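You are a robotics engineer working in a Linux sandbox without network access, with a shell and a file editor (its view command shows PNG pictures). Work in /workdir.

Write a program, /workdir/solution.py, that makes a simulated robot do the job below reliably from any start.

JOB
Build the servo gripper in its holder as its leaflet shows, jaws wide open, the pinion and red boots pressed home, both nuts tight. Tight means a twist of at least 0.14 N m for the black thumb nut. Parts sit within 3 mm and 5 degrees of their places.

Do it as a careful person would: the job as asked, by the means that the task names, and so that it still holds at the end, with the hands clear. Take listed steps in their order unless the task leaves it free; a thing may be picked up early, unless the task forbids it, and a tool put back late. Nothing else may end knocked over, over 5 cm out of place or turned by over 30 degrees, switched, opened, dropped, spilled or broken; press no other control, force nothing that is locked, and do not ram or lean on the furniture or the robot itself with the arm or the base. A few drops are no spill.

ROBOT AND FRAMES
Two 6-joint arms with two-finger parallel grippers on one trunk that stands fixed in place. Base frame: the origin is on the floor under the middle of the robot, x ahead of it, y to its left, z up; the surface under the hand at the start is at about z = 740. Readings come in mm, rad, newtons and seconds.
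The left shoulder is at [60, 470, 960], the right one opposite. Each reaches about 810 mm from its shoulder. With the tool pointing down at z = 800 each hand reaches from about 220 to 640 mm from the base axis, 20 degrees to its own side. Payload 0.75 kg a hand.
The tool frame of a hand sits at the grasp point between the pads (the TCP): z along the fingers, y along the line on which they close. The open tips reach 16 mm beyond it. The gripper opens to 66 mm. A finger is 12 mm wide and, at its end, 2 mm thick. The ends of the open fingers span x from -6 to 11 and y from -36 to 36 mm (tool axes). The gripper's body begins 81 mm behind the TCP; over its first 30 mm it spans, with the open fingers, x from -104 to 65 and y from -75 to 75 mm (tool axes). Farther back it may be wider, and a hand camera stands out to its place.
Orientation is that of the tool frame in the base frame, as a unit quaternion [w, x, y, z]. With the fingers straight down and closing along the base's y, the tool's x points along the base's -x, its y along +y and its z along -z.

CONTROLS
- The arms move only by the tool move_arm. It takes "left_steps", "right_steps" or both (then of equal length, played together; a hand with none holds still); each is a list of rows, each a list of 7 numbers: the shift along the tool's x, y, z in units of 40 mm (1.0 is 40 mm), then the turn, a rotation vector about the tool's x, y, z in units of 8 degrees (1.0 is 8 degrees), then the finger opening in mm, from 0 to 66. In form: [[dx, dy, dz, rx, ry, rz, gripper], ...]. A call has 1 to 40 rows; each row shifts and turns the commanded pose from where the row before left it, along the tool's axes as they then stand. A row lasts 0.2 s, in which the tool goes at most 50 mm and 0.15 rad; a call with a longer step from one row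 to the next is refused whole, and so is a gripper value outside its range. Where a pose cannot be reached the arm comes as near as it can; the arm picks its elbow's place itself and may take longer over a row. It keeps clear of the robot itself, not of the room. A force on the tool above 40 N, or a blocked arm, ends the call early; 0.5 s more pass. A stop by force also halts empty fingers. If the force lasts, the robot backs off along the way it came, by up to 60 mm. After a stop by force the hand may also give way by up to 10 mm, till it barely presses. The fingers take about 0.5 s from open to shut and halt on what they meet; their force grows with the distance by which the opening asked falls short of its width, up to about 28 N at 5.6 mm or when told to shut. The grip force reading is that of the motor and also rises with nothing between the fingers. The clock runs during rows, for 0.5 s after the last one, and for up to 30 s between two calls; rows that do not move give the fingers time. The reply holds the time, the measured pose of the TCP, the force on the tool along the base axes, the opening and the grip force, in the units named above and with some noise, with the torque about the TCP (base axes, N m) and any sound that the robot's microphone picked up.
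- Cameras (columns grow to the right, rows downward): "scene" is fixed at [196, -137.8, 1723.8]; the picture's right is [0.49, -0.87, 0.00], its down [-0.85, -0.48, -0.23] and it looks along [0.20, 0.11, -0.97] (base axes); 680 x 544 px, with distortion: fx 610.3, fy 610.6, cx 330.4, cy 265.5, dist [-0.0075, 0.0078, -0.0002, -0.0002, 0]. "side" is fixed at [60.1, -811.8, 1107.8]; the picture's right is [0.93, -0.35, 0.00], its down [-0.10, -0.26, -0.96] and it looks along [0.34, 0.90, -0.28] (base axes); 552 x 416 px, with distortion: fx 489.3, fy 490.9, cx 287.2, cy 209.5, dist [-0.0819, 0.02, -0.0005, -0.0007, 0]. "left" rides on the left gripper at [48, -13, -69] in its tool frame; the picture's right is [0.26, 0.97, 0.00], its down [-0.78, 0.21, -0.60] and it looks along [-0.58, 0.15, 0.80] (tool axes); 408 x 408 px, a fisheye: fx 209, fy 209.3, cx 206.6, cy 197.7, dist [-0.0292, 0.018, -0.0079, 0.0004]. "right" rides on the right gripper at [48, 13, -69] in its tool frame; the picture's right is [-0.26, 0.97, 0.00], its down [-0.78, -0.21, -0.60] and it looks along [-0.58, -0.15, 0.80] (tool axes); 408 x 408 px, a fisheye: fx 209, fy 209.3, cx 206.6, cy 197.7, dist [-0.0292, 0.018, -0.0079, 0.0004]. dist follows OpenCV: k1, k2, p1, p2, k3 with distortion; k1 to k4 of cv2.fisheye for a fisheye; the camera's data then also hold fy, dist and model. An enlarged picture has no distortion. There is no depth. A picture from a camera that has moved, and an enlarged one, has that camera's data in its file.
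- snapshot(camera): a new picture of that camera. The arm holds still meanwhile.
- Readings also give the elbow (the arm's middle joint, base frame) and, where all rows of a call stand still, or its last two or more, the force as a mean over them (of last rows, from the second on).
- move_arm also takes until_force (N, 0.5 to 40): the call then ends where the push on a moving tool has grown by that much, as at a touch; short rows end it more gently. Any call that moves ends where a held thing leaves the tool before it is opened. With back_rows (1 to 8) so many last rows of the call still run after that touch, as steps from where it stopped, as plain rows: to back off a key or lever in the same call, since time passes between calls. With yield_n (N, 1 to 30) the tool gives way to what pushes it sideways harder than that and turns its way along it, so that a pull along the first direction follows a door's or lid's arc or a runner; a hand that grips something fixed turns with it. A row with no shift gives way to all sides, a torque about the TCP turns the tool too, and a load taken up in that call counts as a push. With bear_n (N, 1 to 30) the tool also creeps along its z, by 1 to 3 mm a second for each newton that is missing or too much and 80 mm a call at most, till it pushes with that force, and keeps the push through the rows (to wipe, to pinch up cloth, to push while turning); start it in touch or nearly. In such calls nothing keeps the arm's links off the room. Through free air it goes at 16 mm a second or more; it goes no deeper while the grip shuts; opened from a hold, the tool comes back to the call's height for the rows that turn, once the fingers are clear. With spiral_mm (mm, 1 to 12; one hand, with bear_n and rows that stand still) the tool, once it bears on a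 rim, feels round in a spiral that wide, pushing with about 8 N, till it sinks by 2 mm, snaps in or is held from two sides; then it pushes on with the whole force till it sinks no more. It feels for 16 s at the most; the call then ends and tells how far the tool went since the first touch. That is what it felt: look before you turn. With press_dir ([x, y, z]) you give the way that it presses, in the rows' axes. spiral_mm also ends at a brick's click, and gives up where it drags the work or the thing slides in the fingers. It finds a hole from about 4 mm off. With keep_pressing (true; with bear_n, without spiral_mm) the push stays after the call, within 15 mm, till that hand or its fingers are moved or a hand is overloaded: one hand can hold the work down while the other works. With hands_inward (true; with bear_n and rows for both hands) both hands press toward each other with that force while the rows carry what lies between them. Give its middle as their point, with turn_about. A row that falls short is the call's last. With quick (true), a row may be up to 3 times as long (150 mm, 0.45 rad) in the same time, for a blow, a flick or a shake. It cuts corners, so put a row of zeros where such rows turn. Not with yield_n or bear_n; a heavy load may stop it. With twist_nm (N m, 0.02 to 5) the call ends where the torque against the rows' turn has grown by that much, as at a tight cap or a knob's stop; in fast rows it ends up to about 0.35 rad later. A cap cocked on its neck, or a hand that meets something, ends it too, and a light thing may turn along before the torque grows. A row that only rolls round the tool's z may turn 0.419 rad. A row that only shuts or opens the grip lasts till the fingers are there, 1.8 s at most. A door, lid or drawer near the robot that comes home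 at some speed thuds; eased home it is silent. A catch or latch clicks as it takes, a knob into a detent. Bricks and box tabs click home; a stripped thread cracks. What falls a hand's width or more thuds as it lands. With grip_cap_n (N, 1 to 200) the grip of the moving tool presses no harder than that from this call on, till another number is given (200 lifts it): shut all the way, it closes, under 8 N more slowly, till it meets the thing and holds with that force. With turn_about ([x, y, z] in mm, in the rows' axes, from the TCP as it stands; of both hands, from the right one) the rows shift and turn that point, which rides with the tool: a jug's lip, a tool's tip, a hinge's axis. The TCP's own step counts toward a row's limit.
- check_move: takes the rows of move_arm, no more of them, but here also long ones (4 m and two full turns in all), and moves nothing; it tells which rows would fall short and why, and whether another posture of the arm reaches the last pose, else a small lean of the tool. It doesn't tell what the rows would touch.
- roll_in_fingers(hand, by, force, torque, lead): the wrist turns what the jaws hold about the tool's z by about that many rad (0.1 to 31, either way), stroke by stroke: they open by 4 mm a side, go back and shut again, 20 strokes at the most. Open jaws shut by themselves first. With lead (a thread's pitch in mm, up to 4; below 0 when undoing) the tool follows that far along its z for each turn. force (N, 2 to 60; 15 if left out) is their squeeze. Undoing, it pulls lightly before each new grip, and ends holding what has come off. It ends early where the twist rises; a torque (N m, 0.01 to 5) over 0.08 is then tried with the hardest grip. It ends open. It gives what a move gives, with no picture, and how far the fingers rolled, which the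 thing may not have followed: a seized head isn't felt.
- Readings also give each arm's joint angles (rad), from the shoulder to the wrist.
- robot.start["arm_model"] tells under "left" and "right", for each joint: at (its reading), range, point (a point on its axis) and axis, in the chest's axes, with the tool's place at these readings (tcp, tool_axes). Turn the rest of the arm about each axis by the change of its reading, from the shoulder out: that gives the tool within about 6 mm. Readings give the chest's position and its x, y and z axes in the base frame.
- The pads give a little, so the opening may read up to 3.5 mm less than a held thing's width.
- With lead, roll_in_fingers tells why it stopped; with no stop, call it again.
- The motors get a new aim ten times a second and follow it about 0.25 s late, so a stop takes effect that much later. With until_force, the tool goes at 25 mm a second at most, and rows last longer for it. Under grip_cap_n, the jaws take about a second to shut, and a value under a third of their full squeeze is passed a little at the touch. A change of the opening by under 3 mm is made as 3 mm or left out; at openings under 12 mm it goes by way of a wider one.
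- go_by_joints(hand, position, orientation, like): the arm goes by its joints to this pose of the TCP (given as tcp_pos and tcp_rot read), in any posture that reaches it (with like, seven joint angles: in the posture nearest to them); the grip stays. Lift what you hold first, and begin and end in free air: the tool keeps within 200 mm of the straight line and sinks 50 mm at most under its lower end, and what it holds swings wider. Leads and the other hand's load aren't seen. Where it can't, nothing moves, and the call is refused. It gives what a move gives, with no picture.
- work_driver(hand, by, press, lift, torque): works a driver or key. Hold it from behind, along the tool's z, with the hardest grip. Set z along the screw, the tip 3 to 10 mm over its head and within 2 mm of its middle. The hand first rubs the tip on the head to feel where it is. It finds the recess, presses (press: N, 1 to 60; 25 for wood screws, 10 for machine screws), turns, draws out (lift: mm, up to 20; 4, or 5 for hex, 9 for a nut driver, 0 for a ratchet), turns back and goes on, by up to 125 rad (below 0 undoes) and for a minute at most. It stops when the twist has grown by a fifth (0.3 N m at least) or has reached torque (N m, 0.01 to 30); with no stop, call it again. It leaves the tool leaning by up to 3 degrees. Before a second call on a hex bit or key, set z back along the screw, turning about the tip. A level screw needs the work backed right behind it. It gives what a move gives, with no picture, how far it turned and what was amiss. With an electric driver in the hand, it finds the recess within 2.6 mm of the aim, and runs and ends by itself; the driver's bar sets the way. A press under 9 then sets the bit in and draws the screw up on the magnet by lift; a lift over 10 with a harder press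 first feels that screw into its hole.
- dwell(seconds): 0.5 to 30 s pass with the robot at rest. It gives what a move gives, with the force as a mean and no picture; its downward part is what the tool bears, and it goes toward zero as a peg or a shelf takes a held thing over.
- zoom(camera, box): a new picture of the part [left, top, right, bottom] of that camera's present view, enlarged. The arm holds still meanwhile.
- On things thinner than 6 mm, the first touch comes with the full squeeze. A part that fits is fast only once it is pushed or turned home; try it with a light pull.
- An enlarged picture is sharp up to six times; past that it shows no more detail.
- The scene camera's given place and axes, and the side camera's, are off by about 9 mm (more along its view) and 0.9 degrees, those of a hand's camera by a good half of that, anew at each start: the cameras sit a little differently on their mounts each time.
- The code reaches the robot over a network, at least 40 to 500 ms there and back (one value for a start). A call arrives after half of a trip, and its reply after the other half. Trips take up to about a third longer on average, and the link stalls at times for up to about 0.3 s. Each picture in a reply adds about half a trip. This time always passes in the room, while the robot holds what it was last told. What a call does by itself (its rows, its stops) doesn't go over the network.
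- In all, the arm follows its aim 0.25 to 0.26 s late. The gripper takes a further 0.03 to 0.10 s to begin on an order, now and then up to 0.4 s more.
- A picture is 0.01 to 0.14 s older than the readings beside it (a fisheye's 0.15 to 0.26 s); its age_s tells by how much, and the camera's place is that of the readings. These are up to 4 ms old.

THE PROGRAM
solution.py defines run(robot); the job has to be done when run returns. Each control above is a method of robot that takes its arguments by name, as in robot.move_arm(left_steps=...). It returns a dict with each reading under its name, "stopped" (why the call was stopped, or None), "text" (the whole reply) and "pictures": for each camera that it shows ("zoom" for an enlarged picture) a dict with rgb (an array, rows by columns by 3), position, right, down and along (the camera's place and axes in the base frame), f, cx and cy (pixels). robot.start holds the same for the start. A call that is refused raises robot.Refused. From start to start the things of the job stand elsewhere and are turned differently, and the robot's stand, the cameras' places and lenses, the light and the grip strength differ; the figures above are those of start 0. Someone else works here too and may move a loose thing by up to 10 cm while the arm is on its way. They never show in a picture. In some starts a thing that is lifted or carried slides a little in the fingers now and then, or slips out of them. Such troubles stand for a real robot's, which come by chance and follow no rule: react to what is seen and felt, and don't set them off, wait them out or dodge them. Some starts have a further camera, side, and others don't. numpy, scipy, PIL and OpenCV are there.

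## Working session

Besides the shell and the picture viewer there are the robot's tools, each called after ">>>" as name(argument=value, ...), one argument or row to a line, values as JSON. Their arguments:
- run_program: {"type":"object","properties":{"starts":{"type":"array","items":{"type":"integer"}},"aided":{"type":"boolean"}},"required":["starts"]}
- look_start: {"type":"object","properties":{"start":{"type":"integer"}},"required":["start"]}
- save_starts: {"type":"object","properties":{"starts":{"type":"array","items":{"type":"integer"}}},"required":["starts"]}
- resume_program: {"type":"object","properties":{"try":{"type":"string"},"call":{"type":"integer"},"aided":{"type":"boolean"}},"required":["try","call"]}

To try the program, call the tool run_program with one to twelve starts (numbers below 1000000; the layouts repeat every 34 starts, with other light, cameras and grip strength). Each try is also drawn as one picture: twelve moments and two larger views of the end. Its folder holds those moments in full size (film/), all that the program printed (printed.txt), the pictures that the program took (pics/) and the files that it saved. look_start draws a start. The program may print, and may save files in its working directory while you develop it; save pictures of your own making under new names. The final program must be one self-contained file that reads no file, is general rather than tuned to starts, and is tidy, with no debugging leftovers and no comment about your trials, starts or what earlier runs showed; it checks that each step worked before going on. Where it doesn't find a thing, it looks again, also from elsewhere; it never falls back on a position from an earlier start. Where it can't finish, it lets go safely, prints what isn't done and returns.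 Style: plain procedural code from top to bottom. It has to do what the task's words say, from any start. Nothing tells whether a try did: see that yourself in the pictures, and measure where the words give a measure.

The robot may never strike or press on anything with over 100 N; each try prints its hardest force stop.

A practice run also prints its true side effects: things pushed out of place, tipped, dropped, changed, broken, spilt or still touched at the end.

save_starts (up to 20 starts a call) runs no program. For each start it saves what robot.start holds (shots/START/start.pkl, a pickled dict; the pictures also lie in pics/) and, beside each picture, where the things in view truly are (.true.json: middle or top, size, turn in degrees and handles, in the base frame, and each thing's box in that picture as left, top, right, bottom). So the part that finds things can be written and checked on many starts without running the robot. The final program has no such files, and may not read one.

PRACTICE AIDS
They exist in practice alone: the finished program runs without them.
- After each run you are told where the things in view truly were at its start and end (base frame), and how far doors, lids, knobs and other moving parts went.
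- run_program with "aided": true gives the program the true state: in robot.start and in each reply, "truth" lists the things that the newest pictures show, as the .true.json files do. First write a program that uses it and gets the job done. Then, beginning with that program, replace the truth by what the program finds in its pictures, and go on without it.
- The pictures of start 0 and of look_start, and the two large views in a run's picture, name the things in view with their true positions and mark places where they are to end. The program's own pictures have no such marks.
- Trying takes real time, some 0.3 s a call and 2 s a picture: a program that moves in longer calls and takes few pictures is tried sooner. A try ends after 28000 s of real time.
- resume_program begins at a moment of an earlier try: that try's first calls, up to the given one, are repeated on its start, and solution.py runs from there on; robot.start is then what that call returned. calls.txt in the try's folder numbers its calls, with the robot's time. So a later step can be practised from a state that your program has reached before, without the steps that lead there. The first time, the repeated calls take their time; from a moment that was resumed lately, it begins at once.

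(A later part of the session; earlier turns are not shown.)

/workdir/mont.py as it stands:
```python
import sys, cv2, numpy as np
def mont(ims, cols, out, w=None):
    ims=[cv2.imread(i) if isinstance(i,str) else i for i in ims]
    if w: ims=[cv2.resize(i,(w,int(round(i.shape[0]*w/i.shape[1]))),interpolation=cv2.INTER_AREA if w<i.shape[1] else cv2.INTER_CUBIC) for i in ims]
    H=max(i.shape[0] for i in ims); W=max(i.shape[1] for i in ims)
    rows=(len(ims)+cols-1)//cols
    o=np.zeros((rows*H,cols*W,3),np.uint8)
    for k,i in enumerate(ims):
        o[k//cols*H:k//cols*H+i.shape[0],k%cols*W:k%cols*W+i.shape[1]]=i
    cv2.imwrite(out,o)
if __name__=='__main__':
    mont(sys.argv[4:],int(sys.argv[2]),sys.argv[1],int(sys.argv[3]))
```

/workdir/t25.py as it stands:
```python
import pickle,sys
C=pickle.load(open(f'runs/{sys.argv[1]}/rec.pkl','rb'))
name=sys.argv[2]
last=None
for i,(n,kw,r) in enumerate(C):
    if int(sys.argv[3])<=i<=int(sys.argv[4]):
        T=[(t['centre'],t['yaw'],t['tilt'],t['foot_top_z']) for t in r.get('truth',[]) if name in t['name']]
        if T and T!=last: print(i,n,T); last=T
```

```bash
cd /workdir; cat src/k_steps.py
```

```text
# ---------------------------------------------------------------------------
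# Building in
# ---------------------------------------------------------------------------

JAW_OPEN, BOOT_HEIGHT = 39.6, 29.6

# The leaflet's steps in their order, with each part's seat in the housing's frame.
STEPS = [("servo", shift(10, 0, 7.7)), ("plate", shift(0, 0, 45)), ("pinion", shift(0, 0, 45.5)),
         ("rack", shift(JAW_OPEN, 0, 49)), ("rack", turn_z(np.pi) @ shift(JAW_OPEN, 0, 49)), ("cover", shift(0, 0, 57)),
         ("nut", shift(0, STUD_Y, 65)), ("nut", shift(0, -STUD_Y, 65)),
         ("boot", shift(JAW_OPEN, 0, 49 + BOOT_HEIGHT)), ("boot", turn_z(np.pi) @ shift(JAW_OPEN, 0, 49 + BOOT_HEIGHT))]

# For each kind: how high over its seat it first touches, how far it has to sink from there to be in,
# and how high it may stand once it is let go.
ENTRY = {"servo": 25.5, "plate": 28, "pinion": 4.5, "rack": 9, "cover": 16, "nut": 8, "boot": 20.5}
ENTERED = {kind: 4.2 for kind in ENTRY} | {"pinion": 2.6}
STANDS_HIGH = {kind: 2.8 for kind in ENTRY} | {"pinion": 4.5, "nut": 9.5, "boot": 14}

# For each kind: how truly it has to be aimed in mm, and how far from its middle that still counts.
FITS = {"servo": (0.3, 20), "plate": (0.25, 33), "pinion": (0.25, 12), "rack": (0.3, 35), "cover": (0.25, 33),
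        "nut": (0.25, 0), "boot": (0.5, 10)}
OFFSETS = [(0, 0), (0, 0), (0.8, 0), (-0.8, 0), (0, 0.8), (0, -0.8), (1.1, 1.1), (-1.1, -1.1), (1.1, -1.1), (-1.1, 1.1)]


def over_seat(work, arm, seat, height):
    return carrying_to(arm, lifted(holder_pose(work) @ seat, height))


def seat_miss(work, arm, seat):
    """How the held part lies against its seat, along the holder's axes."""
    pose = inverse(holder_pose(work)) @ true_tool(work, arm) @ arm["in hand"]
    return np.concatenate([pose[:3, 3] - seat[:3, 3], to_six(pose @ inverse(seat))[3:]])


def look_at_built(work, camera, part, heights=(0,)):
    """How a part that was built in lies against its seat, along the seat's axes, or None if it is not seen there."""
    kind, pose = part["kind"], holder_pose(work) @ part["seat"]
    slides = 12 if kind in ("rack", "boot") else 2
    view = take_view(work, camera, swept(apply(pose, SHAPES[kind]["corners"]), heights), 6 + slides)
    to_camera = inverse(true_camera(work, view))
    screens = hand_screens(work, view) + placed(to_camera @ holder_pose(work), built_bodies(work, but=part))
    pivot = to_camera @ pose
    starts = [about(pivot, shift(along, 0, height))
              for height in heights for along in ((0, -6, 6) if slides > 2 else (0,))]
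    fit = locate(view, [(SHAPES[kind], pivot)], pivot, spread([slides, 1.0, 1.5 + max(heights)], 2), screens, starts, 4)
    note("built", kind, camera, "found %.2f n %d" % (fit["found"], fit["count"]), six(from_six(fit["six"])))  #D
    sketch(view, "built", [(SHAPES[kind], fit["motion"] @ pivot)], screens)  #D
    return fit["six"] if fit["found"] > EDGES_NEEDED[kind] and fit["count"] > 20 else None


def look_at_seated(work, camera, part):
    """Like look_at_built, for a part that may still stand high."""
    look_at_housing(work, camera)
    return look_at_built(work, camera, part, np.arange(0, STANDS_HIGH[part["kind"]], 3.5))


def is_seated(kind, off):
    """Whether a part that lies so far off its seat is in it, if not yet pressed or screwed home or slid open."""
    if off is None:
        return False
    along = 14 if kind in ("rack", "boot") else 2.8
    turned = abs(off[5]) if SYMMETRY[kind] <= 2 else 0
    return (abs(off[0]) < along and abs(off[1]) < 2.8 and -4 < off[2] < STANDS_HIGH[kind]
            and max(np.hypot(*off[3:5]), turned) < (9 if kind in ("nut", "boot") else 4.5) * DEG)


def confirm_seated(work, arm, part):
    """Like look_at_seated. Where the first view has the part off its seat, two more views have their say."""
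    offs = [look_at_seated(work, arm["hand"], part)]
    for swing in () if is_seated(part["kind"], offs[0]) else (35, -35):
        camera = go_and_look(work, (holder_pose(work) @ part["seat"])[:3, 3], swing, 100)
        offs.append(look_at_seated(work, camera, part) if camera else None)
    seen = [off for off in offs if off is not None]
    return np.median(seen, axis=0) if len(seen) > len(offs) / 2 else None


def jaw_parts(work, seat):
    """The rack and the boot that are built in on the seat's side."""
    return [part for part in work["parts"] if part["state"] == "built" and part["kind"] in ("rack", "boot")
            and part["seat"][0, 3] * seat[0, 3] > 0]


def jaw_place(work, camera, seat):
    """Look how far out the jaw on the seat's side has slid, and keep that in mind. Gives how far, or None."""
    parts = sorted(jaw_parts(work, seat), key=lambda part: part["kind"])
    off = look_at_built(work, camera, parts[0])
    if not is_seated(parts[0]["kind"], off):
        return None
    place = min(abs((parts[0]["seat"] @ from_six(off))[0, 3]), JAW_OPEN + 1.2)
    for part in parts:
        part["seat"] = shift(np.sign(seat[0, 3]) * place - part["seat"][0, 3], 0, 0) @ part["seat"]
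    return place


def find_jaw(work, seat):
    """Like jaw_place, from the scene camera and else from a hand."""
    make_room(work)
    look_at_housing(work, "scene")
    place = jaw_place(work, "scene", seat)
    for swing in (0, 40, -40):
        camera = go_and_look(work, (holder_pose(work) @ seat)[:3, 3], swing, 100) if place is None else None
        if camera:
            look_at_housing(work, camera)
            place = jaw_place(work, camera, seat)
    return place


def seat_now(work, kind, seat):
    """A boot's seat goes with its rack."""
    if kind != "boot":
        return seat
    return shift(jaw_parts(work, seat)[0]["seat"][0, 3] - seat[0, 3], 0, 0) @ seat


def look_again(work, arm, seat, mm, degrees):
    """Look at the held part and at where it is to go. Tells whether it is still held so that it can go there."""
    seen = look_in_hand(work, arm, mm, degrees)
    look_at_housing(work, arm["hand"])
    return seen and hold_for(work, arm, holder_pose(work) @ seat)[0] < 29


def bring_over(work, arm, seat):
    """Bring the held part close over its seat. Gives the seat, turned as the hand needs it; None if it can't go in."""
    kind, (cost, pose) = arm["holds"]["kind"], hold_for(work, arm, holder_pose(work) @ seat)
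    if cost > 29:
        return None
    angles = stroke_range(work, arm, lifted(pose, 5), arm["grasp"], 3.0) if kind == "nut" else []
    seat = inverse(holder_pose(work)) @ pose @ turn_z(angles[len(angles) // 4] if len(angles) else 0)
    travel(work, arm, over_seat(work, arm, seat, ENTRY[kind] + 22))
    if not look_again(work, arm, seat, 2.5, 4):
        return None
    if kind == "boot":
        jaw_place(work, arm["hand"], seat)
        seat = seat_now(work, kind, seat)
    sink(work, arm, over_seat(work, arm, seat, ENTRY[kind]), (11,), arm["in hand"][:3, 3])
    return seat if look_again(work, arm, seat, 0.6, 1) else None


def peck(work, arm, seat, offset):
    """One try to get the held part started in its seat, so far off the seat's axis. Tells whether it went in."""
    kind, point = arm["holds"]["kind"], arm["in hand"][:3, 3]
    pose = over_seat(work, arm, shift(*offset, 0) @ seat, ENTRY[kind])
    take_aim(work, arm, pose, point, *FITS[kind])
    arm["bound"] = True
    for depth in (3.5, 6.0, None):
        if depth:
            swing_by(work, arm, miss(work, arm, pose, point)[0][2] - depth, point)
        else:
            rub(work, arm, pose, point, FITS[kind][1])
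        note("peck", offset, depth, six(from_six(seat_miss(work, arm, lifted(seat, ENTRY[kind])))), arm["force"].round())  #D
        if miss(work, arm, pose, point)[0][2] > ENTERED[kind]:
            return True
    return kind == "nut"


def slide_down(work, arm, seat):
    """Lower a part that has gone in for as far as it slides. Gives its height over the seat."""
    kind, point = arm["holds"]["kind"], arm["in hand"][:3, 3]
    height, stalls = seat_miss(work, arm, seat)[2], 0
    while height > 0.3 and stalls < 3:
        before = height
        nudge(work, arm, over_seat(work, arm, seat, max(height - 6, -3.5)), point)
        height = seat_miss(work, arm, seat)[2]
        note("slid", six(from_six(seat_miss(work, arm, seat))), arm["force"].round())  #D
        if before - height < 1.5 and height < (6 if kind == "boot" else 2.5):
            break
        if before - height < 1.5:
            rub(work, arm, over_seat(work, arm, seat, 0), point, FITS[kind][1], 4.0)
            height, stalls = seat_miss(work, arm, seat)[2], stalls + 1
            note("rubbed", six(from_six(seat_miss(work, arm, seat))), arm["force"].round())  #D
    return height


def draw_out(work, arm, seat):
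    """Lift the held part clear of its seat again."""
    kind, point = arm["holds"]["kind"], arm["in hand"][:3, 3]
    ease_off(work, arm)
    for up in np.arange(seat_miss(work, arm, seat)[2] + 6, ENTRY[kind], 6):
        nudge(work, arm, over_seat(work, arm, seat, up), point)
    swing_by(work, arm, ENTRY[kind] + 5 - seat_miss(work, arm, seat)[2], point)
    arm["bound"] = False


def lower_in(work, arm, seat):
    """Get the held part into its seat. Tells whether it went down far enough."""
    kind = arm["holds"]["kind"]
    for offset in OFFSETS:
        sink(work, arm, over_seat(work, arm, seat, ENTRY[kind]), (5,), arm["in hand"][:3, 3])
        entered = peck(work, arm, seat, offset)
        housing_touched(work)
        peek(work, "peck")  #D
        if entered:
            look_again(work, arm, seat, 0.6, 1.5)
            if kind == "nut":
                entered = np.hypot(*seat_miss(work, arm, seat)[:2]) < 3
            else:
                entered = slide_down(work, arm, seat) < STANDS_HIGH[kind]
        if entered:
            return True
        draw_out(work, arm, seat)
        if not look_again(work, arm, seat, 1.0, 3):
            break
    return False


def press_till_snap(work, arm, point, forces, least):
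    """Press harder and harder till a snap has been heard, and with so many newtons at least."""
    for newtons in forces:
        if newtons > least and "snap" in work["heard"] or press_down(work, arm, newtons, point):
            break
        note("pressed", newtons, apply(inverse(holder_pose(work)) @ true_tool(work, arm), point).round(1), arm["force"], repr(work["heard"]))  #D


def push_outward(work, arm, tool, seat):
    """Slide the jaw that the fingers hold against its end stop. The tool's pose is that for a jaw at JAW_OPEN."""
    for beyond in (1.5, 3.5):
        nudge(work, arm, shift(holder_pose(work)[:3, 0] * np.sign(seat[0, 3]) * beyond) @ tool)
        note("opened out", apply(inverse(holder_pose(work)), -miss(work, arm, tool)[0] + holder_pose(work)[:3, 3]).round(1), arm["force"].round())  #D


def wide_open(seat):
    """The seat of a rack or a boot with its jaw wide open."""
    return shift(np.sign(seat[0, 3]) * JAW_OPEN - seat[0, 3], 0, 0) @ seat


def build_in(work, arm, seat):
    """Put the held part into its seat and let go of it. If it does not go in, the hand keeps it."""
    part = arm["holds"]
    kind, seat = part["kind"], bring_over(work, arm, seat)
    work["heard"] = ""
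    if seat is None or not lower_in(work, arm, seat @ shift(-1.2 * (kind == "rack"), 0, 0)):
        return
    if kind in ("pinion", "boot"):
        press_till_snap(work, arm, arm["in hand"][:3, 3], (8, 12, 16) if kind == "pinion" else (7,), 16)
        ease_off(work, arm)
    if kind in ("rack", "boot"):
        seat = wide_open(seat)
        push_outward(work, arm, over_seat(work, arm, seat, seat_miss(work, arm, seat)[2] - 1), seat)
    if kind == "nut":
        start_thread(work, arm, seat)
    let_go(work, arm, max(arm["width"], arm["grasp"]["width"] - 1))
    snapped = "snap" in work["heard"]
    part.update(state="built", seat=seat, pose=holder_pose(work) @ seat)
    part.update(snapped=snapped, home=snapped and kind == "pinion")
    peek(work, "let go")  #D
    if not is_seated(kind, confirm_seated(work, arm, part)):
        lose(part)


def push_home(work, part):
    """Press a part that stands on its seat home with the shut fingertips. Tells whether it is home."""
    pose = holder_pose(work) @ part["seat"]
    top, own = pose @ shift(0, 0, SHAPES[part["kind"]]["high"][2]), (SHAPES[part["kind"]], lifted(pose, -2))
    grasps = grasps_in(np.eye(4), [(0, 0, 0, heading, 0, 0) for heading in range(0, 360, 20)], np.arange(0, 51, 10))
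    choices = [(posture_cost(arm, top @ grasp["pose"]) + 3 * grasp["cost"], arm, grasp)
               for arm in work["arms"].values() for grasp in grasps]
    choices.sort(key=lambda choice: choice[0])
    _, arm, grasp = min(choices[:40], key=lambda choice: choice[0] + crowding_cost(
        work, obstacles(work, but=part), own, top @ choice[2]["pose"], 0))
    make_room(work, arm)
    travel(work, arm, lifted(top @ grasp["pose"], 38), 0)
    off = look_at_seated(work, arm["hand"], part)
    off = np.zeros(6) if off is None else off
    tool = holder_pose(work) @ part["seat"] @ shift(off[0], 0, SHAPES[part["kind"]]["high"][2]) @ grasp["pose"]
    height, work["heard"] = max(off[2], 0), "snap" if part["snapped"] else ""
    sink(work, arm, tool, (height + 14, height + 5))
    arm["bound"] = True
    sink(work, arm, tool, np.arange(height, -3, -3))
    press_till_snap(work, arm, TIP, (10, 15, 20, 24, 28, 31), 20)
    height = -miss(work, arm, tool)[0][2]
    peek(work, "pushed")  #D
    ease_off(work, arm)
    arm["bound"] = False
    housing_touched(work)
    glide(work, arm, within_reach(arm, lifted(tool, 35)), 8.0)
    note("pushed", height, repr(work["heard"]), truth(part["kind"]))  #D
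    part["snapped"] = "snap" in work["heard"]
    return height < (3.0 if part["snapped"] else 0.8)


def open_jaw(work, part):
    """Take a jaw by its post or its boot and slide it wide open."""
    holds, seated = holds_for(work, part), holder_pose(work) @ part["seat"]
    costs = hold_costs(work, part, seated, APPROACH_GAP - 1, ("build",)) + [grasp["cost"] for _, grasp in holds]
    if costs.min() == np.inf:
        return
    arm, grasp = holds[np.argmin(costs)]
    pose = best_hold(work, arm, part["kind"], seated, grasp, obstacles(work, but=part), APPROACH_GAP - 1)[1]
    in_seat = inverse(seated) @ pose @ grasp["pose"]
    make_room(work, arm)
    travel(work, arm, lifted(pose @ grasp["pose"], LOOK_HEIGHT), min(grasp["width"] + 2 * APPROACH_GAP, WIDE_OPEN))
    look_at_housing(work, arm["hand"])
    jaw_place(work, arm["hand"], part["seat"])
    if settle(work, arm, holder_pose(work) @ part["seat"] @ in_seat, (24, 14, 5, 0)):
        arm["bound"] = True
        grip(work, arm, part["kind"])
        push_outward(work, arm, holder_pose(work) @ wide_open(part["seat"]) @ in_seat, part["seat"])
        housing_touched(work)
    let_go(work, arm, grasp["width"])


def keep_open(work, part):
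    """See to it that a jaw is wide open. Tells whether it is."""
    for tries_left in (2, 1, 0):
        place = find_jaw(work, part["seat"])
        note("jaw", place, truth("rack"), truth("holder"))  #D
        if place is None or place > JAW_OPEN - (0.8 if tries_left == 2 else 1.5):
            return place is not None
        if tries_left:
            open_jaw(work, part)
    return False
```

```bash
cd /workdir; sed -n '785,826p' runs/034_start35/log.txt | cut -c1-260; echo; cat src/m_run.py
```

```text
923 1334 slip [-0.7 -0. -1.1 -0.8 -0.7 -1.1]
925 1336 in hand found 0.46 n 126 [1.9 -0.2 -1.5 0.2 2.1 -1.1]
928 1345 in hand found 0.51 n 122 [-0.3 0. 1.5 0.4 -4.2 -0.2]
929 1345 refine left found 0.61 n 124 surprise 0.8 [-0.4 0.4 -0.1 0.2 0. -0. ]
930 1345 built rack left found 0.68 n 167 [0.1 -0.8 0.7 0.1 0.2 -0.8]
931 1347 sink 11 [1.2 0.9 -0. ] [1. -0. 3.]
932 1347 in hand found 0.50 n 123 [-0. -0.1 0.1 0.2 -0. -0.1]
933 1347 refine left found 0.63 n 106 surprise 0.1 [-0.1 0.1 -0.1 0.1 0. 0. ]
934 1349 sink 5 [1.1 -0.4 1.2] [-3. 0. 4.]
934 1349  aim [1.76 -0.77] [-0.1 -0.1 -0.2] h 3.8
935 1350  aim [-0.12 0.44] [0.8 0.6 -0.5] h 6.0
936 1351 peck (0, 0) 3.5 [0.5 -0.2 -1.8 -0.4 -0.9 0.7] [-4. 2. 5.]
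937 1352 peck (0, 0) 6.0 [1.2 0.2 -2.1 -0.6 -1.3 1. ] [-2. 1. 6.]
938 1358 peck (0, 0) None [-1.9 1.3 -5.6 -0.9 -1.2 1. ] [-8. 5. 5.]
940 1358 in hand found 0.25 n 122 [1.1 0.1 0.6 0.9 -0.6 -0.4]
941 1358 in hand found 0.71 n 72 [3. 0.4 3.4 0.7 39.1 -0.3]
942 1358 refine left found 0.56 n 113 surprise 0.5 [-0.1 0.4 0.3 -0. 0. -0. ]
943 1364 slid [0.4 0. 14.2 -0.2 -0.2 0.2] [-11. 8. 2.]
944 1365 slid [-0.4 1.6 10.4 -0.1 0. 0.3] [-8. 7. 4.]
945 1366 slid [0.3 2.4 9.1 0.1 -0.1 0.3] [-4. 4. 6.]
946 1372 rubbed [-3.5 0.1 2.5 -0.8 0.7 -0.1] [4. -3. 7.]
947 1373 slid [-2. 1.9 -0.3 -0.5 0.5 0.5] [-7. 6. 7.]
948 1374 pressed 7 [-44.5 0.2 68.2] [-4.5 4.3 1.9] ''
950 1376 opened out [-1.5 -0.5 -2.4] [-12. 9. 2.]
951 1377 opened out [-4.9 -2.7 -3.5] [6. -5. -6.]
953 1379 opened [0. -0.1 0. ] [1. -1. -1.]
957 1382 refine left found 0.54 n 268 surprise 1.0 [0.6 0.6 -0. 0.1 -0. 0.2]
958 1382 built boot left found 0.68 n 92 [-1.6 -1. 0.1 0.4 1.5 0. ]
961 1389 refine left found 0.50 n 412 surprise 0.6 [0.4 0.7 0.2 0.1 -0.1 0.1]
962 1389 built boot left found 0.23 n 156 [3.6 1.1 0.2 0. 0. -0.2]
963 1392 sink 14.0 [0. 1. 0.1] [-11. 11. 0.]
964 1392 sink 5.0 [0.2 0.9 -1.8] [-4. 4. 2.]
965 1394 sink 0.0 [0.2 0.2 0.3] [-4. 4. 2.]
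966 1395 pressed 10 [-41.5 -0.8 98.7] [-4.7 5.8 12.6] ''
967 1396 pressed 15 [-41.9 -1. 98.7] [-7.1 7.8 18.8] ''
968 1397 pressed 20 [-43.3 -1.1 99. ] [-6.5 7.6 23.8] ''
969 1398 pressed 24 [-43.4 -1.2 98.9] [0.6 -1. 31. ] ''
970 1400 pressed 28 [-44.2 -1.4 98.6] [0.2 -0.6 35.1] ''
971 1401 TEXT stopped in row 3 (left hand): the force on the tool passed its limit at 41 N (the readings are from after the stop); the commanded pose is now the measured one
974 1404 pushed -6.166513254618849 '' [([576.0, 133.0, 751.0], -71.0, 90, [740.0, 763.0]), ([485.0, -45.0, 831.0], 90.0, 0, [819.0, 843.0])]
974 1404 STEP boot [([576.0, 133.0, 751.0], -71.0, 90, [740.0, 763.0]), ([485.0, -45.0, 831.0], 90.0, 0, [819.0, 843.0])] [([485.0, -5.0, 778.0], -90.0, 0, [744.0, 813.0])]
974 1404 CHECKPOINT done boot cpu 119

# ---------------------------------------------------------------------------
# The job
# ---------------------------------------------------------------------------

TRIES_PER_STEP = 12


def set_up(work):
    """Find the holder and learn each arm's offsets. Tells whether that worked."""
    if not any(find_holder(work) for _ in range(3)):
        return False
    return all(any(calibrate(work, arm) for _ in range(2)) for arm in work["arms"].values())


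def avoid(work, arm, kind, tool):
    """Holding that kind of part at this pose of the tool has failed, so plans will prefer other ways."""
    work["failed"].append({"hand": arm["hand"], "kind": kind, "tool": tool})


def move_part(work, parts, seat, detour=False):
    """Take the handiest of the parts, and build it in or set it down on its way there."""
    plans = [(plan(work, part, holder_pose(work) @ seat, detour), part) for part in parts]
    plans = [(*choice, part) for choice, part in plans if choice]
    if not plans:
        for part in parts:
            part.update(pose=None, last=None)
        return
    _, arm, grasp, spot, part = min(plans, key=lambda choice: choice[0])
    try:
        if not pick_up(work, arm, part, grasp):
            note("PICK FAILED", part["kind"], truth(part["kind"]))  #D
            avoid(work, arm, part["kind"], last_seen(part) @ grasp["pose"])
        elif spot is not None:
            set_down(work, arm, spot)
        else:
            pose = hold_for(work, arm, holder_pose(work) @ seat)[1]
            build_in(work, arm, seat)
            if part["state"] != "built":
                note("BUILD FAILED", part["kind"], part["state"], truth(part["kind"]))  #D
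                avoid(work, arm, part["kind"], pose @ grasp["pose"])
                free_hands(work)
                lose(part)
    except Slipped:
        note("SLIPPED", part["kind"], arm["opening"], truth(part["kind"]))  #D
        housing_touched(work)
    free_hands(work)


def fetch_early(work):
    """Bring forward each part behind the holder that will be hard to get at once more is built."""
    loose = [part for part in work["parts"] if part["state"] == "loose" and part["pose"] is not None]
    for part in loose:
        x, y, _ = middle_of(part["kind"], part["pose"]) - holder_pose(work)[:3, 3]
        if x > -20 and abs(y) < 170:
            number = max(number for number, (kind, _) in enumerate(STEPS) if kind == part["kind"])
            built_by_then = [{"kind": kind, "state": "built", "seat": seat} for kind, seat in STEPS[:number]]
            cost = pick_costs(dict(work, parts=loose + built_by_then), part).min()
            note("later", part["kind"], (round(x), round(y)), "%.1f" % cost)  #D
            if cost > TIGHT_COST + 0.5 and cost > pick_costs(work, part).min() + 2:
                move_part(work, [part], STEPS[number][1], detour=True)
                return True
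    return False


def part_in(work, kind, seat):
    """The part that is in the seat, or None. One that has dropped into it counts as built in."""
    for part in work["parts"]:
        if part["kind"] == kind and part["state"] == "loose" and part["pose"] is not None:
            if is_seated(kind, apart(kind, holder_pose(work) @ seat, part["pose"])):
                part.update(state="built", seat=seat, snapped=False, home=False)
        if part["kind"] == kind and part["state"] == "built" and np.linalg.norm((part["seat"] - seat)[:2, 3]) < 20:
            return part
    return None


def make_fast(work, part):
    """Press or screw a seated part home, or slide its jaw open. Tells whether it is as it should be."""
    if part["kind"] in ("pinion", "boot") and not part["home"]:
        part["home"] = push_home(work, part)
        return part["home"]
    if part["kind"] == "nut":
        return tighten(work, part, 3)
    return part["kind"] != "rack" or keep_open(work, part)


def do_step(work, kind, seat):
    """One step of the leaflet. Tells whether it is done."""
    for attempt in range(TRIES_PER_STEP):
        if part_in(work, kind, seat) is None:
            picture = survey(work)
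            if attempt == 0:
                work["before"] = picture
            if kind == "boot":
                find_jaw(work, seat)
            if attempt < 4 and kind in ("servo", "rack") and fetch_early(work):
                continue
            check_survey(work, DEV["truth"]) if attempt == 0 and kind == "servo" else None  #D
        seat = seat_now(work, kind, seat)
        if part_in(work, kind, seat) is None:
            move_part(work, [part for part in work["parts"] if part["kind"] == kind and part["state"] == "loose"
                             and part["pose"] is not None], seat)
        part = part_in(work, kind, seat)
        if part is not None and make_fast(work, part):
            return True
    return False


def built(work, kind):
    return [part for part in work["parts"] if part["kind"] == kind and part["state"] == "built"]


def build(work):
    """Follow the leaflet. Gives what is not done, or None."""
    if not set_up(work):
        return "nothing is built: the holder was not found, or the hands' cameras could not make it out"
    for number, (kind, seat) in enumerate(STEPS):
        if not do_step(work, kind, seat):
            return "not built in: " + ", ".join(kind for kind, _ in STEPS[number:])
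        note("STEP", kind, truth(kind), truth("holder"))  #D
        checkpoint(work, "done " + kind)  #D
        if kind == "nut" and len(built(work, "nut")) == 2:
            first = part_in(work, *STEPS[number - 1])
            if not any(tighten(work, first, 2) for _ in range(2)):
                return "a nut is not tight, and the boots are not on"
    if not all([keep_open(work, part) for part in built(work, "boot")]):
        return "a jaw is not wide open"
    return None


def run(robot):
    work = start_work(robot)
    work["parts"] = [{"kind": kind, "state": "loose", "pose": None, "last": None, "height": 6.0} for kind, _ in STEPS]
    try:
        undone = build(work)
    except robot.Refused as refusal:
        undone = "stopped, since the robot refused a move: %s" % refusal
    free_hands(work)
    make_room(work)
    print(undone or "The gripper is built.")
```

```bash
cd /workdir; cat src/j_handling.py; ls runs/034_start35/dbg | awk -F_ '$1>925' | head -60
```

```text
# ---------------------------------------------------------------------------
# Taking parts and setting them down
# ---------------------------------------------------------------------------

LOOK_HEIGHT = 45.0

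# The shifts and turns of the tool frame in which a part can slide between the pads.
ALONG_PADS = np.array([1, 0, 1, 0, 1, 0])

# The hardest squeeze for each kind, in newtons. A rubber boot has to stay open for its post.
SQUEEZE = {kind: 200 for kind in HOLDS} | {"boot": 9}


def held_shape(arm):
    """The shape of the held part. A rubber boot is as narrow as the fingers squash it."""
    if arm["holds"]["kind"] != "boot":
        return SHAPES[arm["holds"]["kind"]]
    squashed = np.abs(arm["in hand"][1, :2]) > 0.9
    return boot_shape(np.where(squashed, np.minimum(arm["opening"] + 0.3, BOOT_SIZE), BOOT_SIZE))


def look_in_hand(work, arm, mm, degrees):
    """Find how the part sits in the fingers, searching farther if it has slid. Tells whether it was found."""
    kind, shape, before = arm["holds"]["kind"], held_shape(arm), arm["in hand"]
    tool, best = inverse(true_mount(work, arm)), {"found": 0.0}
    pivot = tool @ shift(TIP)
    about_up = (true_tool(work, arm)[2, :3] if arm["grasp"]["use"] == "askew" else np.zeros(3)) * 15 * DEG
    for mm, degrees, turns in ((mm, degrees, 1), (7, 9, 5)):
        view = take_view(work, arm["hand"], apply(true_tool(work, arm) @ before, shape["corners"]), 3 + 2 * mm)
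        starts = [np.eye(4)] + [turn(axis * k) for axis in (np.array([0, degrees * DEG, 0]), about_up)
                                for k in range(-turns, turns + 1) if k and axis.any()]
        screens = hand_screens(work, view, load=False)
        screens += placed(inverse(true_camera(work, view)) @ holder_pose(work), built_bodies(work))
        fit = locate(view, [(shape, tool @ before)], pivot,
                     spread([mm, 0.8, mm], [1.0 + 8 * about_up.any(), 2 * degrees, 1.0 + 8 * about_up.any()]), screens,
                     [about(pivot, start) for start in starts], 2.5 * mm, keep=2 + turns)
        note("in hand", "found %.2f n %d" % (fit["found"], fit["count"]), six(from_six(fit["six"])))  #D
        sketch(view, "in hand", [(shape, fit["motion"] @ tool @ before)], screens)  #D
        if fit["count"] > 20 and fit["found"] > best["found"] + 0.04:
            best = fit
        if best["found"] > max(1.3 * EDGES_NEEDED[kind], 0.8 * arm["best found"]):
            break
    if best["found"] < max(EDGES_NEEDED[kind], 0.55 * arm["best found"]):
        return False
    arm["in hand"], arm["best found"] = about(shift(TIP), from_six(best["six"])) @ before, best["found"]
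    return True


def grasp_pose(work, arm, part, grasp):
    """Where the tool has to be for the grasp and how far it may open; or None, if the grasp does not work there."""
    bodies = obstacles(work, but=part)
    choices = [(*best_hold(work, arm, part["kind"], part["pose"], grasp, bodies, gap - less, lenient=True), gap, more)
               for gap, more in ((APPROACH_GAP, 0), (TIGHT_GAP, TIGHT_COST)) for less in (0, 1)]
    cost, part["pose"], gap, _ = min(choices, key=lambda choice: choice[0] + choice[3])
    return None if cost > 29 else (part["pose"] @ grasp["pose"], min(grasp["width"] + 2 * gap, WIDE_OPEN))


def grip(work, arm, kind):
    """Shut the fingers on a part. Gives their opening."""
    set_grip(work, arm, 0, 2, grip_cap_n=SQUEEZE[kind])
    for _ in range(3 if SQUEEZE[kind] < 28 else 0):
        before = arm["opening"]
        if before - set_grip(work, arm, 0, 2) < 0.6:
            break
    return arm["opening"]


def hover_over(work, arm, part, grasp):
    """Bring the hand over a loose part and look where it lies now. Gives the grasp's pose and opening, or None."""
    approach = grasp_pose(work, arm, part, grasp)
    for _ in range(3):
        if approach is None:
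            break
        travel(work, arm, lifted(approach[0], LOOK_HEIGHT), WIDE_OPEN)
        off = look_at_part(work, arm["hand"], part, 5, 8)
        if off is not None and off > 2:
            off = look_at_part(work, arm["hand"], part, 1.5, 3)
        if off is None:
            lose(part)
            break
        approach = grasp_pose(work, arm, part, grasp)
        if approach is not None and np.linalg.norm(miss(work, arm, approach[0])[1]) < 35 * DEG:
            return approach
    return None


def squared_up(in_hand):
    """A box that is gripped askew turns till its nearest face lies against a pad."""
    normal = max([*in_hand[:3, :3].T, *-in_hand[:3, :3].T], key=lambda normal: normal[1])
    return about(shift(TIP), turn(unit(np.cross(normal, [0, 1, 0])) * np.arccos(min(normal[1], 1)))) @ in_hand


def pick_up(work, arm, part, grasp):
    """Take a loose part and lift it off the table. Tells whether it is seen in the fingers."""
    make_room(work, arm)
    approach = hover_over(work, arm, part, grasp)
    if approach is None:
        return False
    pose, opening = approach
    glide(work, arm, lifted(pose, 24), 6.0, opening)
    if settle(work, arm, pose, (14, 5, 0)):
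        look_at_part(work, arm["hand"], part, 1.5, 3)
        width = grip(work, arm, part["kind"])
        note("gripped", width, grasp["width"], truth(part["kind"]))  #D
        if max(grasp["width"] * (1 if grasp["use"] == "build" else 0.6) - 5.5, 0.3) < width < grasp["width"] + 1.5:
            slip = to_six(inverse(true_tool(work, arm) @ shift(TIP)) @ part["pose"] @ grasp["pose"] @ shift(TIP))
            note("slip", six(from_six(slip)))  #D
            in_hand = about(shift(TIP), from_six(slip * ALONG_PADS)) @ inverse(grasp["pose"])
            arm.update({"holds": part, "width": width, "grasp": grasp, "best found": 0.0,
                        "in hand": squared_up(in_hand) if width < grasp["width"] - 4 else in_hand})
            part["state"] = "held"
            glide(work, arm, lifted(true_tool(work, arm), 25), 6.0)
            return look_in_hand(work, arm, 1.0, 1.5)
        set_grip(work, arm, opening)
    glide(work, arm, within_reach(arm, lifted(true_tool(work, arm), 30)), 8.0)
    lose(part)
    return False


def carrying_to(arm, pose):
    """Where the tool has to be for the held part to have this pose."""
    return pose @ inverse(arm["in hand"])


def hold_for(work, arm, pose):
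    """The cost of having the held part at a pose, and the pose, turned as its symmetry allows and as the hand needs it.

    The hold counts as the planned one unless the part has slid in the fingers.
    """
    grasp = arm["grasp"]
    slid = to_six(inverse(grasp["pose"] @ shift(TIP)) @ inverse(arm["in hand"]) @ shift(TIP))
    if np.linalg.norm(slid[[3, 5]]) < 11 * DEG:
        slid = slid * ALONG_PADS
    if np.linalg.norm(slid[:3]) > 5.5 or np.linalg.norm(slid[3:]) > 5 * DEG:
        grasp = dict(grasp, pose=grasp["pose"] @ about(shift(TIP), from_six(slid)))
    return best_hold(work, arm, arm["holds"]["kind"], pose, grasp, obstacles(work), RELEASE_GAP - 1, lenient=True)


def let_go(work, arm, width):
    """Open the fingers a little and draw them off upward."""
    ease_off(work, arm)
    start = true_tool(work, arm)
    set_grip(work, arm, min(width + 2 * RELEASE_GAP + 2, WIDE_OPEN), grip_cap_n=200)
    note("opened", miss(work, arm, start)[0].round(1), arm["force"].round())  #D
    arm.update(holds=None, bound=False)
    nudge(work, arm, lifted(start, 8))
    glide(work, arm, within_reach(arm, lifted(start, 40)), 8.0)


def any_spot(work, arm):
    """The best pose on the free mat for the part as it is held."""
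    part = arm["holds"]
    as_taken = shift(-part["pose"][:3, 3]) @ part["pose"]
    choices = [(hold_for(work, arm, spot)[0] + 8 * (rest is as_taken), spot) for place in free_places(work, part)[:6]
               for rest in [*RESTS[part["kind"]], as_taken] for spot in lying_at(work, part["kind"], place, [rest], 30)]
    return min(choices, key=lambda choice: choice[0], default=(0, part["pose"]))[1]


def lower_onto(work, arm, spot, seen):
    """Lower the held part onto a spot of the table. Tells whether it got there or met something on the way."""
    pose = carrying_to(arm, spot)
    lowest = apply(pose, np.vstack([HAND_CORNERS, finger_points(arm["width"])]))[:, 2].min()
    pose = lifted(pose, max(0.0, table_height(work) + 1 - lowest))
    if seen:
        sink(work, arm, pose, (14, 4))
    arm["bound"] = True
    sink(work, arm, pose, (-2.5,) if seen else np.arange(25.5, -3, -4))
    return arm["force"][2] > 7 or miss(work, arm, pose)[0][2] > -5


def set_down(work, arm, spot=None):
    """Stand the held part on the table; by touch alone, if it is not seen in the fingers."""
    part = arm["holds"]
    for tries_left in (3, 2, 1, 0):
        if spot is None or hold_for(work, arm, spot)[0] > 29:
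            spot = any_spot(work, arm)
        spot = hold_for(work, arm, spot)[1]
        travel(work, arm, lifted(carrying_to(arm, spot), 30))
        seen = look_in_hand(work, arm, 2.5, 4)
        if tries_left > 1 and hold_for(work, arm, spot)[0] > 29:
            continue
        if lower_onto(work, arm, spot, seen) or not tries_left:
            break
        note("SET DOWN SHORT", six(spot))  #D
        work["shunned"].append(middle_of(part["kind"], spot)[:2])
        arm["bound"], spot = False, None
    let_go(work, arm, max(arm["width"], arm["grasp"]["width"] - 1))
    part.update(state="loose", pose=spot)
    if not seen or look_at_part(work, arm["hand"], part, 3, 6) is None:
        lose(part)


def free_hands(work):
    """After a slip or a failed try: set down what the fingers still pinch, and go clear."""
    for arm in work["arms"].values():
        while arm["holds"]:
            part, arm["width"] = arm["holds"], 0.0
            try:
                ease_off(work, arm)
                arm["bound"] = False
                if set_grip(work, arm, 0, 3) > 1.0:
                    arm["width"] = arm["opening"]
                    glide(work, arm, within_reach(arm, lifted(true_tool(work, arm), 25)), 6.0)
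                    set_down(work, arm)
                else:
                    arm["holds"] = None
                    lose(part)
            except Slipped:
                continue
        arm["bound"] = False
        rise(work, arm)
0928_232_in_hand.jpg
0929_233_refine.jpg
0930_234_built.jpg
0932_235_in_hand.jpg
0933_236_refine.jpg
0939_237_peek_peck.jpg
0940_238_in_hand.jpg
0941_239_in_hand.jpg
0942_240_refine.jpg
0956_241_peek_let_go.jpg
0957_242_refine.jpg
0958_243_built.jpg
0961_244_refine.jpg
0962_245_built.jpg
0972_246_peek_pushed.jpg
0976_247_refine.jpg
0977_248_built.jpg
0978_249_refine.jpg
0979_250_built.jpg
map_113.png
map_154.png
map_205.png
map_253.png
map_280.png
map_319.png
map_346.png
map_391.png
map_606.png
map_62.png
map_783.png
map_813.png
map_879.png
map_911.png
```

```bash
cd /workdir; python3 mont.py v/a.png 4 400 runs/034_start35/dbg/093[2-9]* runs/034_start35/dbg/09[4-7]*.jpg; python3 t25.py 034_start35 boot 925 980 | cut -c1-200
```

```text
925 zoom [([379.0, -29.0, 776.0], 40.0, 91, [766.0, 785.0]), ([486.0, -46.0, 831.0], 90.0, 0, [819.0, 843.0])]
926 move_arm [([379.0, -28.0, 871.0], 33.0, 91, [861.0, 880.0]), ([486.0, -46.0, 831.0], 90.0, 0, [819.0, 843.0])]
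927 move_arm [([485.0, 32.0, 875.0], 91.0, 90, [863.0, 887.0]), ([486.0, -46.0, 831.0], 90.0, 0, [819.0, 843.0])]
930 zoom [([485.0, 33.0, 875.0], 91.0, 90, [863.0, 887.0]), ([486.0, -46.0, 831.0], 90.0, 0, [819.0, 843.0])]
931 move_arm [([484.0, 34.0, 864.0], 91.0, 91, [852.0, 875.0]), ([486.0, -46.0, 831.0], 90.0, 0, [819.0, 843.0])]
934 move_arm [([484.0, 35.0, 856.0], 91.0, 90, [845.0, 868.0]), ([486.0, -46.0, 831.0], 90.0, 0, [819.0, 843.0])]
935 move_arm [([486.0, 34.0, 859.0], 91.0, 91, [847.0, 870.0]), ([486.0, -46.0, 831.0], 90.0, 0, [819.0, 843.0])]
936 move_arm [([484.0, 34.0, 851.0], 91.0, 90, [839.0, 862.0]), ([486.0, -46.0, 831.0], 90.0, 0, [819.0, 843.0])]
937 move_arm [([485.0, 34.0, 851.0], 91.0, 90, [839.0, 862.0]), ([486.0, -46.0, 831.0], 90.0, 0, [819.0, 843.0])]
938 move_arm [([486.0, 38.0, 851.0], 91.0, 89, [837.0, 865.0]), ([486.0, -46.0, 831.0], 90.0, 0, [819.0, 843.0])]
943 move_arm [([486.0, 38.0, 853.0], 90.0, 90, [839.0, 867.0]), ([486.0, -46.0, 831.0], 90.0, 0, [819.0, 843.0])]
944 move_arm [([487.0, 39.0, 852.0], 89.0, 90, [839.0, 864.0]), ([486.0, -46.0, 831.0], 90.0, 0, [819.0, 843.0])]
945 move_arm [([488.0, 39.0, 851.0], 88.0, 90, [840.0, 863.0]), ([486.0, -46.0, 831.0], 90.0, 0, [819.0, 843.0])]
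946 move_arm [([486.0, 46.0, 848.0], 88.0, 89, [834.0, 862.0]), ([486.0, -46.0, 831.0], 90.0, 0, [819.0, 843.0])]
947 move_arm [([488.0, 47.0, 846.0], 89.0, 89, [831.0, 861.0]), ([486.0, -46.0, 831.0], 90.0, 0, [819.0, 843.0])]
948 move_arm [([486.0, 53.0, 836.0], 89.0, 89, [822.0, 851.0]), ([486.0, -46.0, 831.0], 90.0, 0, [819.0, 843.0])]
949 move_arm [([486.0, 53.0, 833.0], 89.0, 89, [818.0, 848.0]), ([486.0, -46.0, 831.0], 90.0, 0, [819.0, 843.0])]
950 move_arm [([485.0, 50.0, 829.0], 89.0, 89, [815.0, 844.0]), ([486.0, -46.0, 831.0], 90.0, 0, [819.0, 843.0])]
951 move_arm [([483.0, 53.0, 828.0], 90.0, 88, [814.0, 843.0]), ([486.0, -46.0, 831.0], 90.0, 0, [819.0, 843.0])]
952 move_arm [([484.0, 52.0, 830.0], 89.0, 89, [815.0, 845.0]), ([486.0, -46.0, 831.0], 90.0, 0, [819.0, 843.0])]
953 move_arm [([574.0, 138.0, 754.0], -71.0, 90, [740.0, 768.0]), ([486.0, -46.0, 831.0], 90.0, 0, [819.0, 843.0])]
954 move_arm [([576.0, 133.0, 751.0], -71.0, 90, [740.0, 763.0]), ([486.0, -46.0, 831.0], 90.0, 0, [819.0, 843.0])]
967 move_arm [([576.0, 133.0, 751.0], -71.0, 90, [740.0, 763.0]), ([486.0, -45.0, 832.0], 90.0, 0, [820.0, 844.0])]
968 move_arm [([576.0, 133.0, 751.0], -71.0, 90, [740.0, 763.0]), ([486.0, -44.0, 833.0], 90.0, 1, [820.0, 845.0])]
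970 move_arm [([576.0, 133.0, 751.0], -71.0, 90, [740.0, 763.0]), ([485.0, -44.0, 833.0], 90.0, 1, [821.0, 845.0])]
971 move_arm [([576.0, 133.0, 751.0], -71.0, 90, [740.0, 763.0]), ([485.0, -45.0, 831.0], 90.0, 0, [819.0, 843.0])]
```

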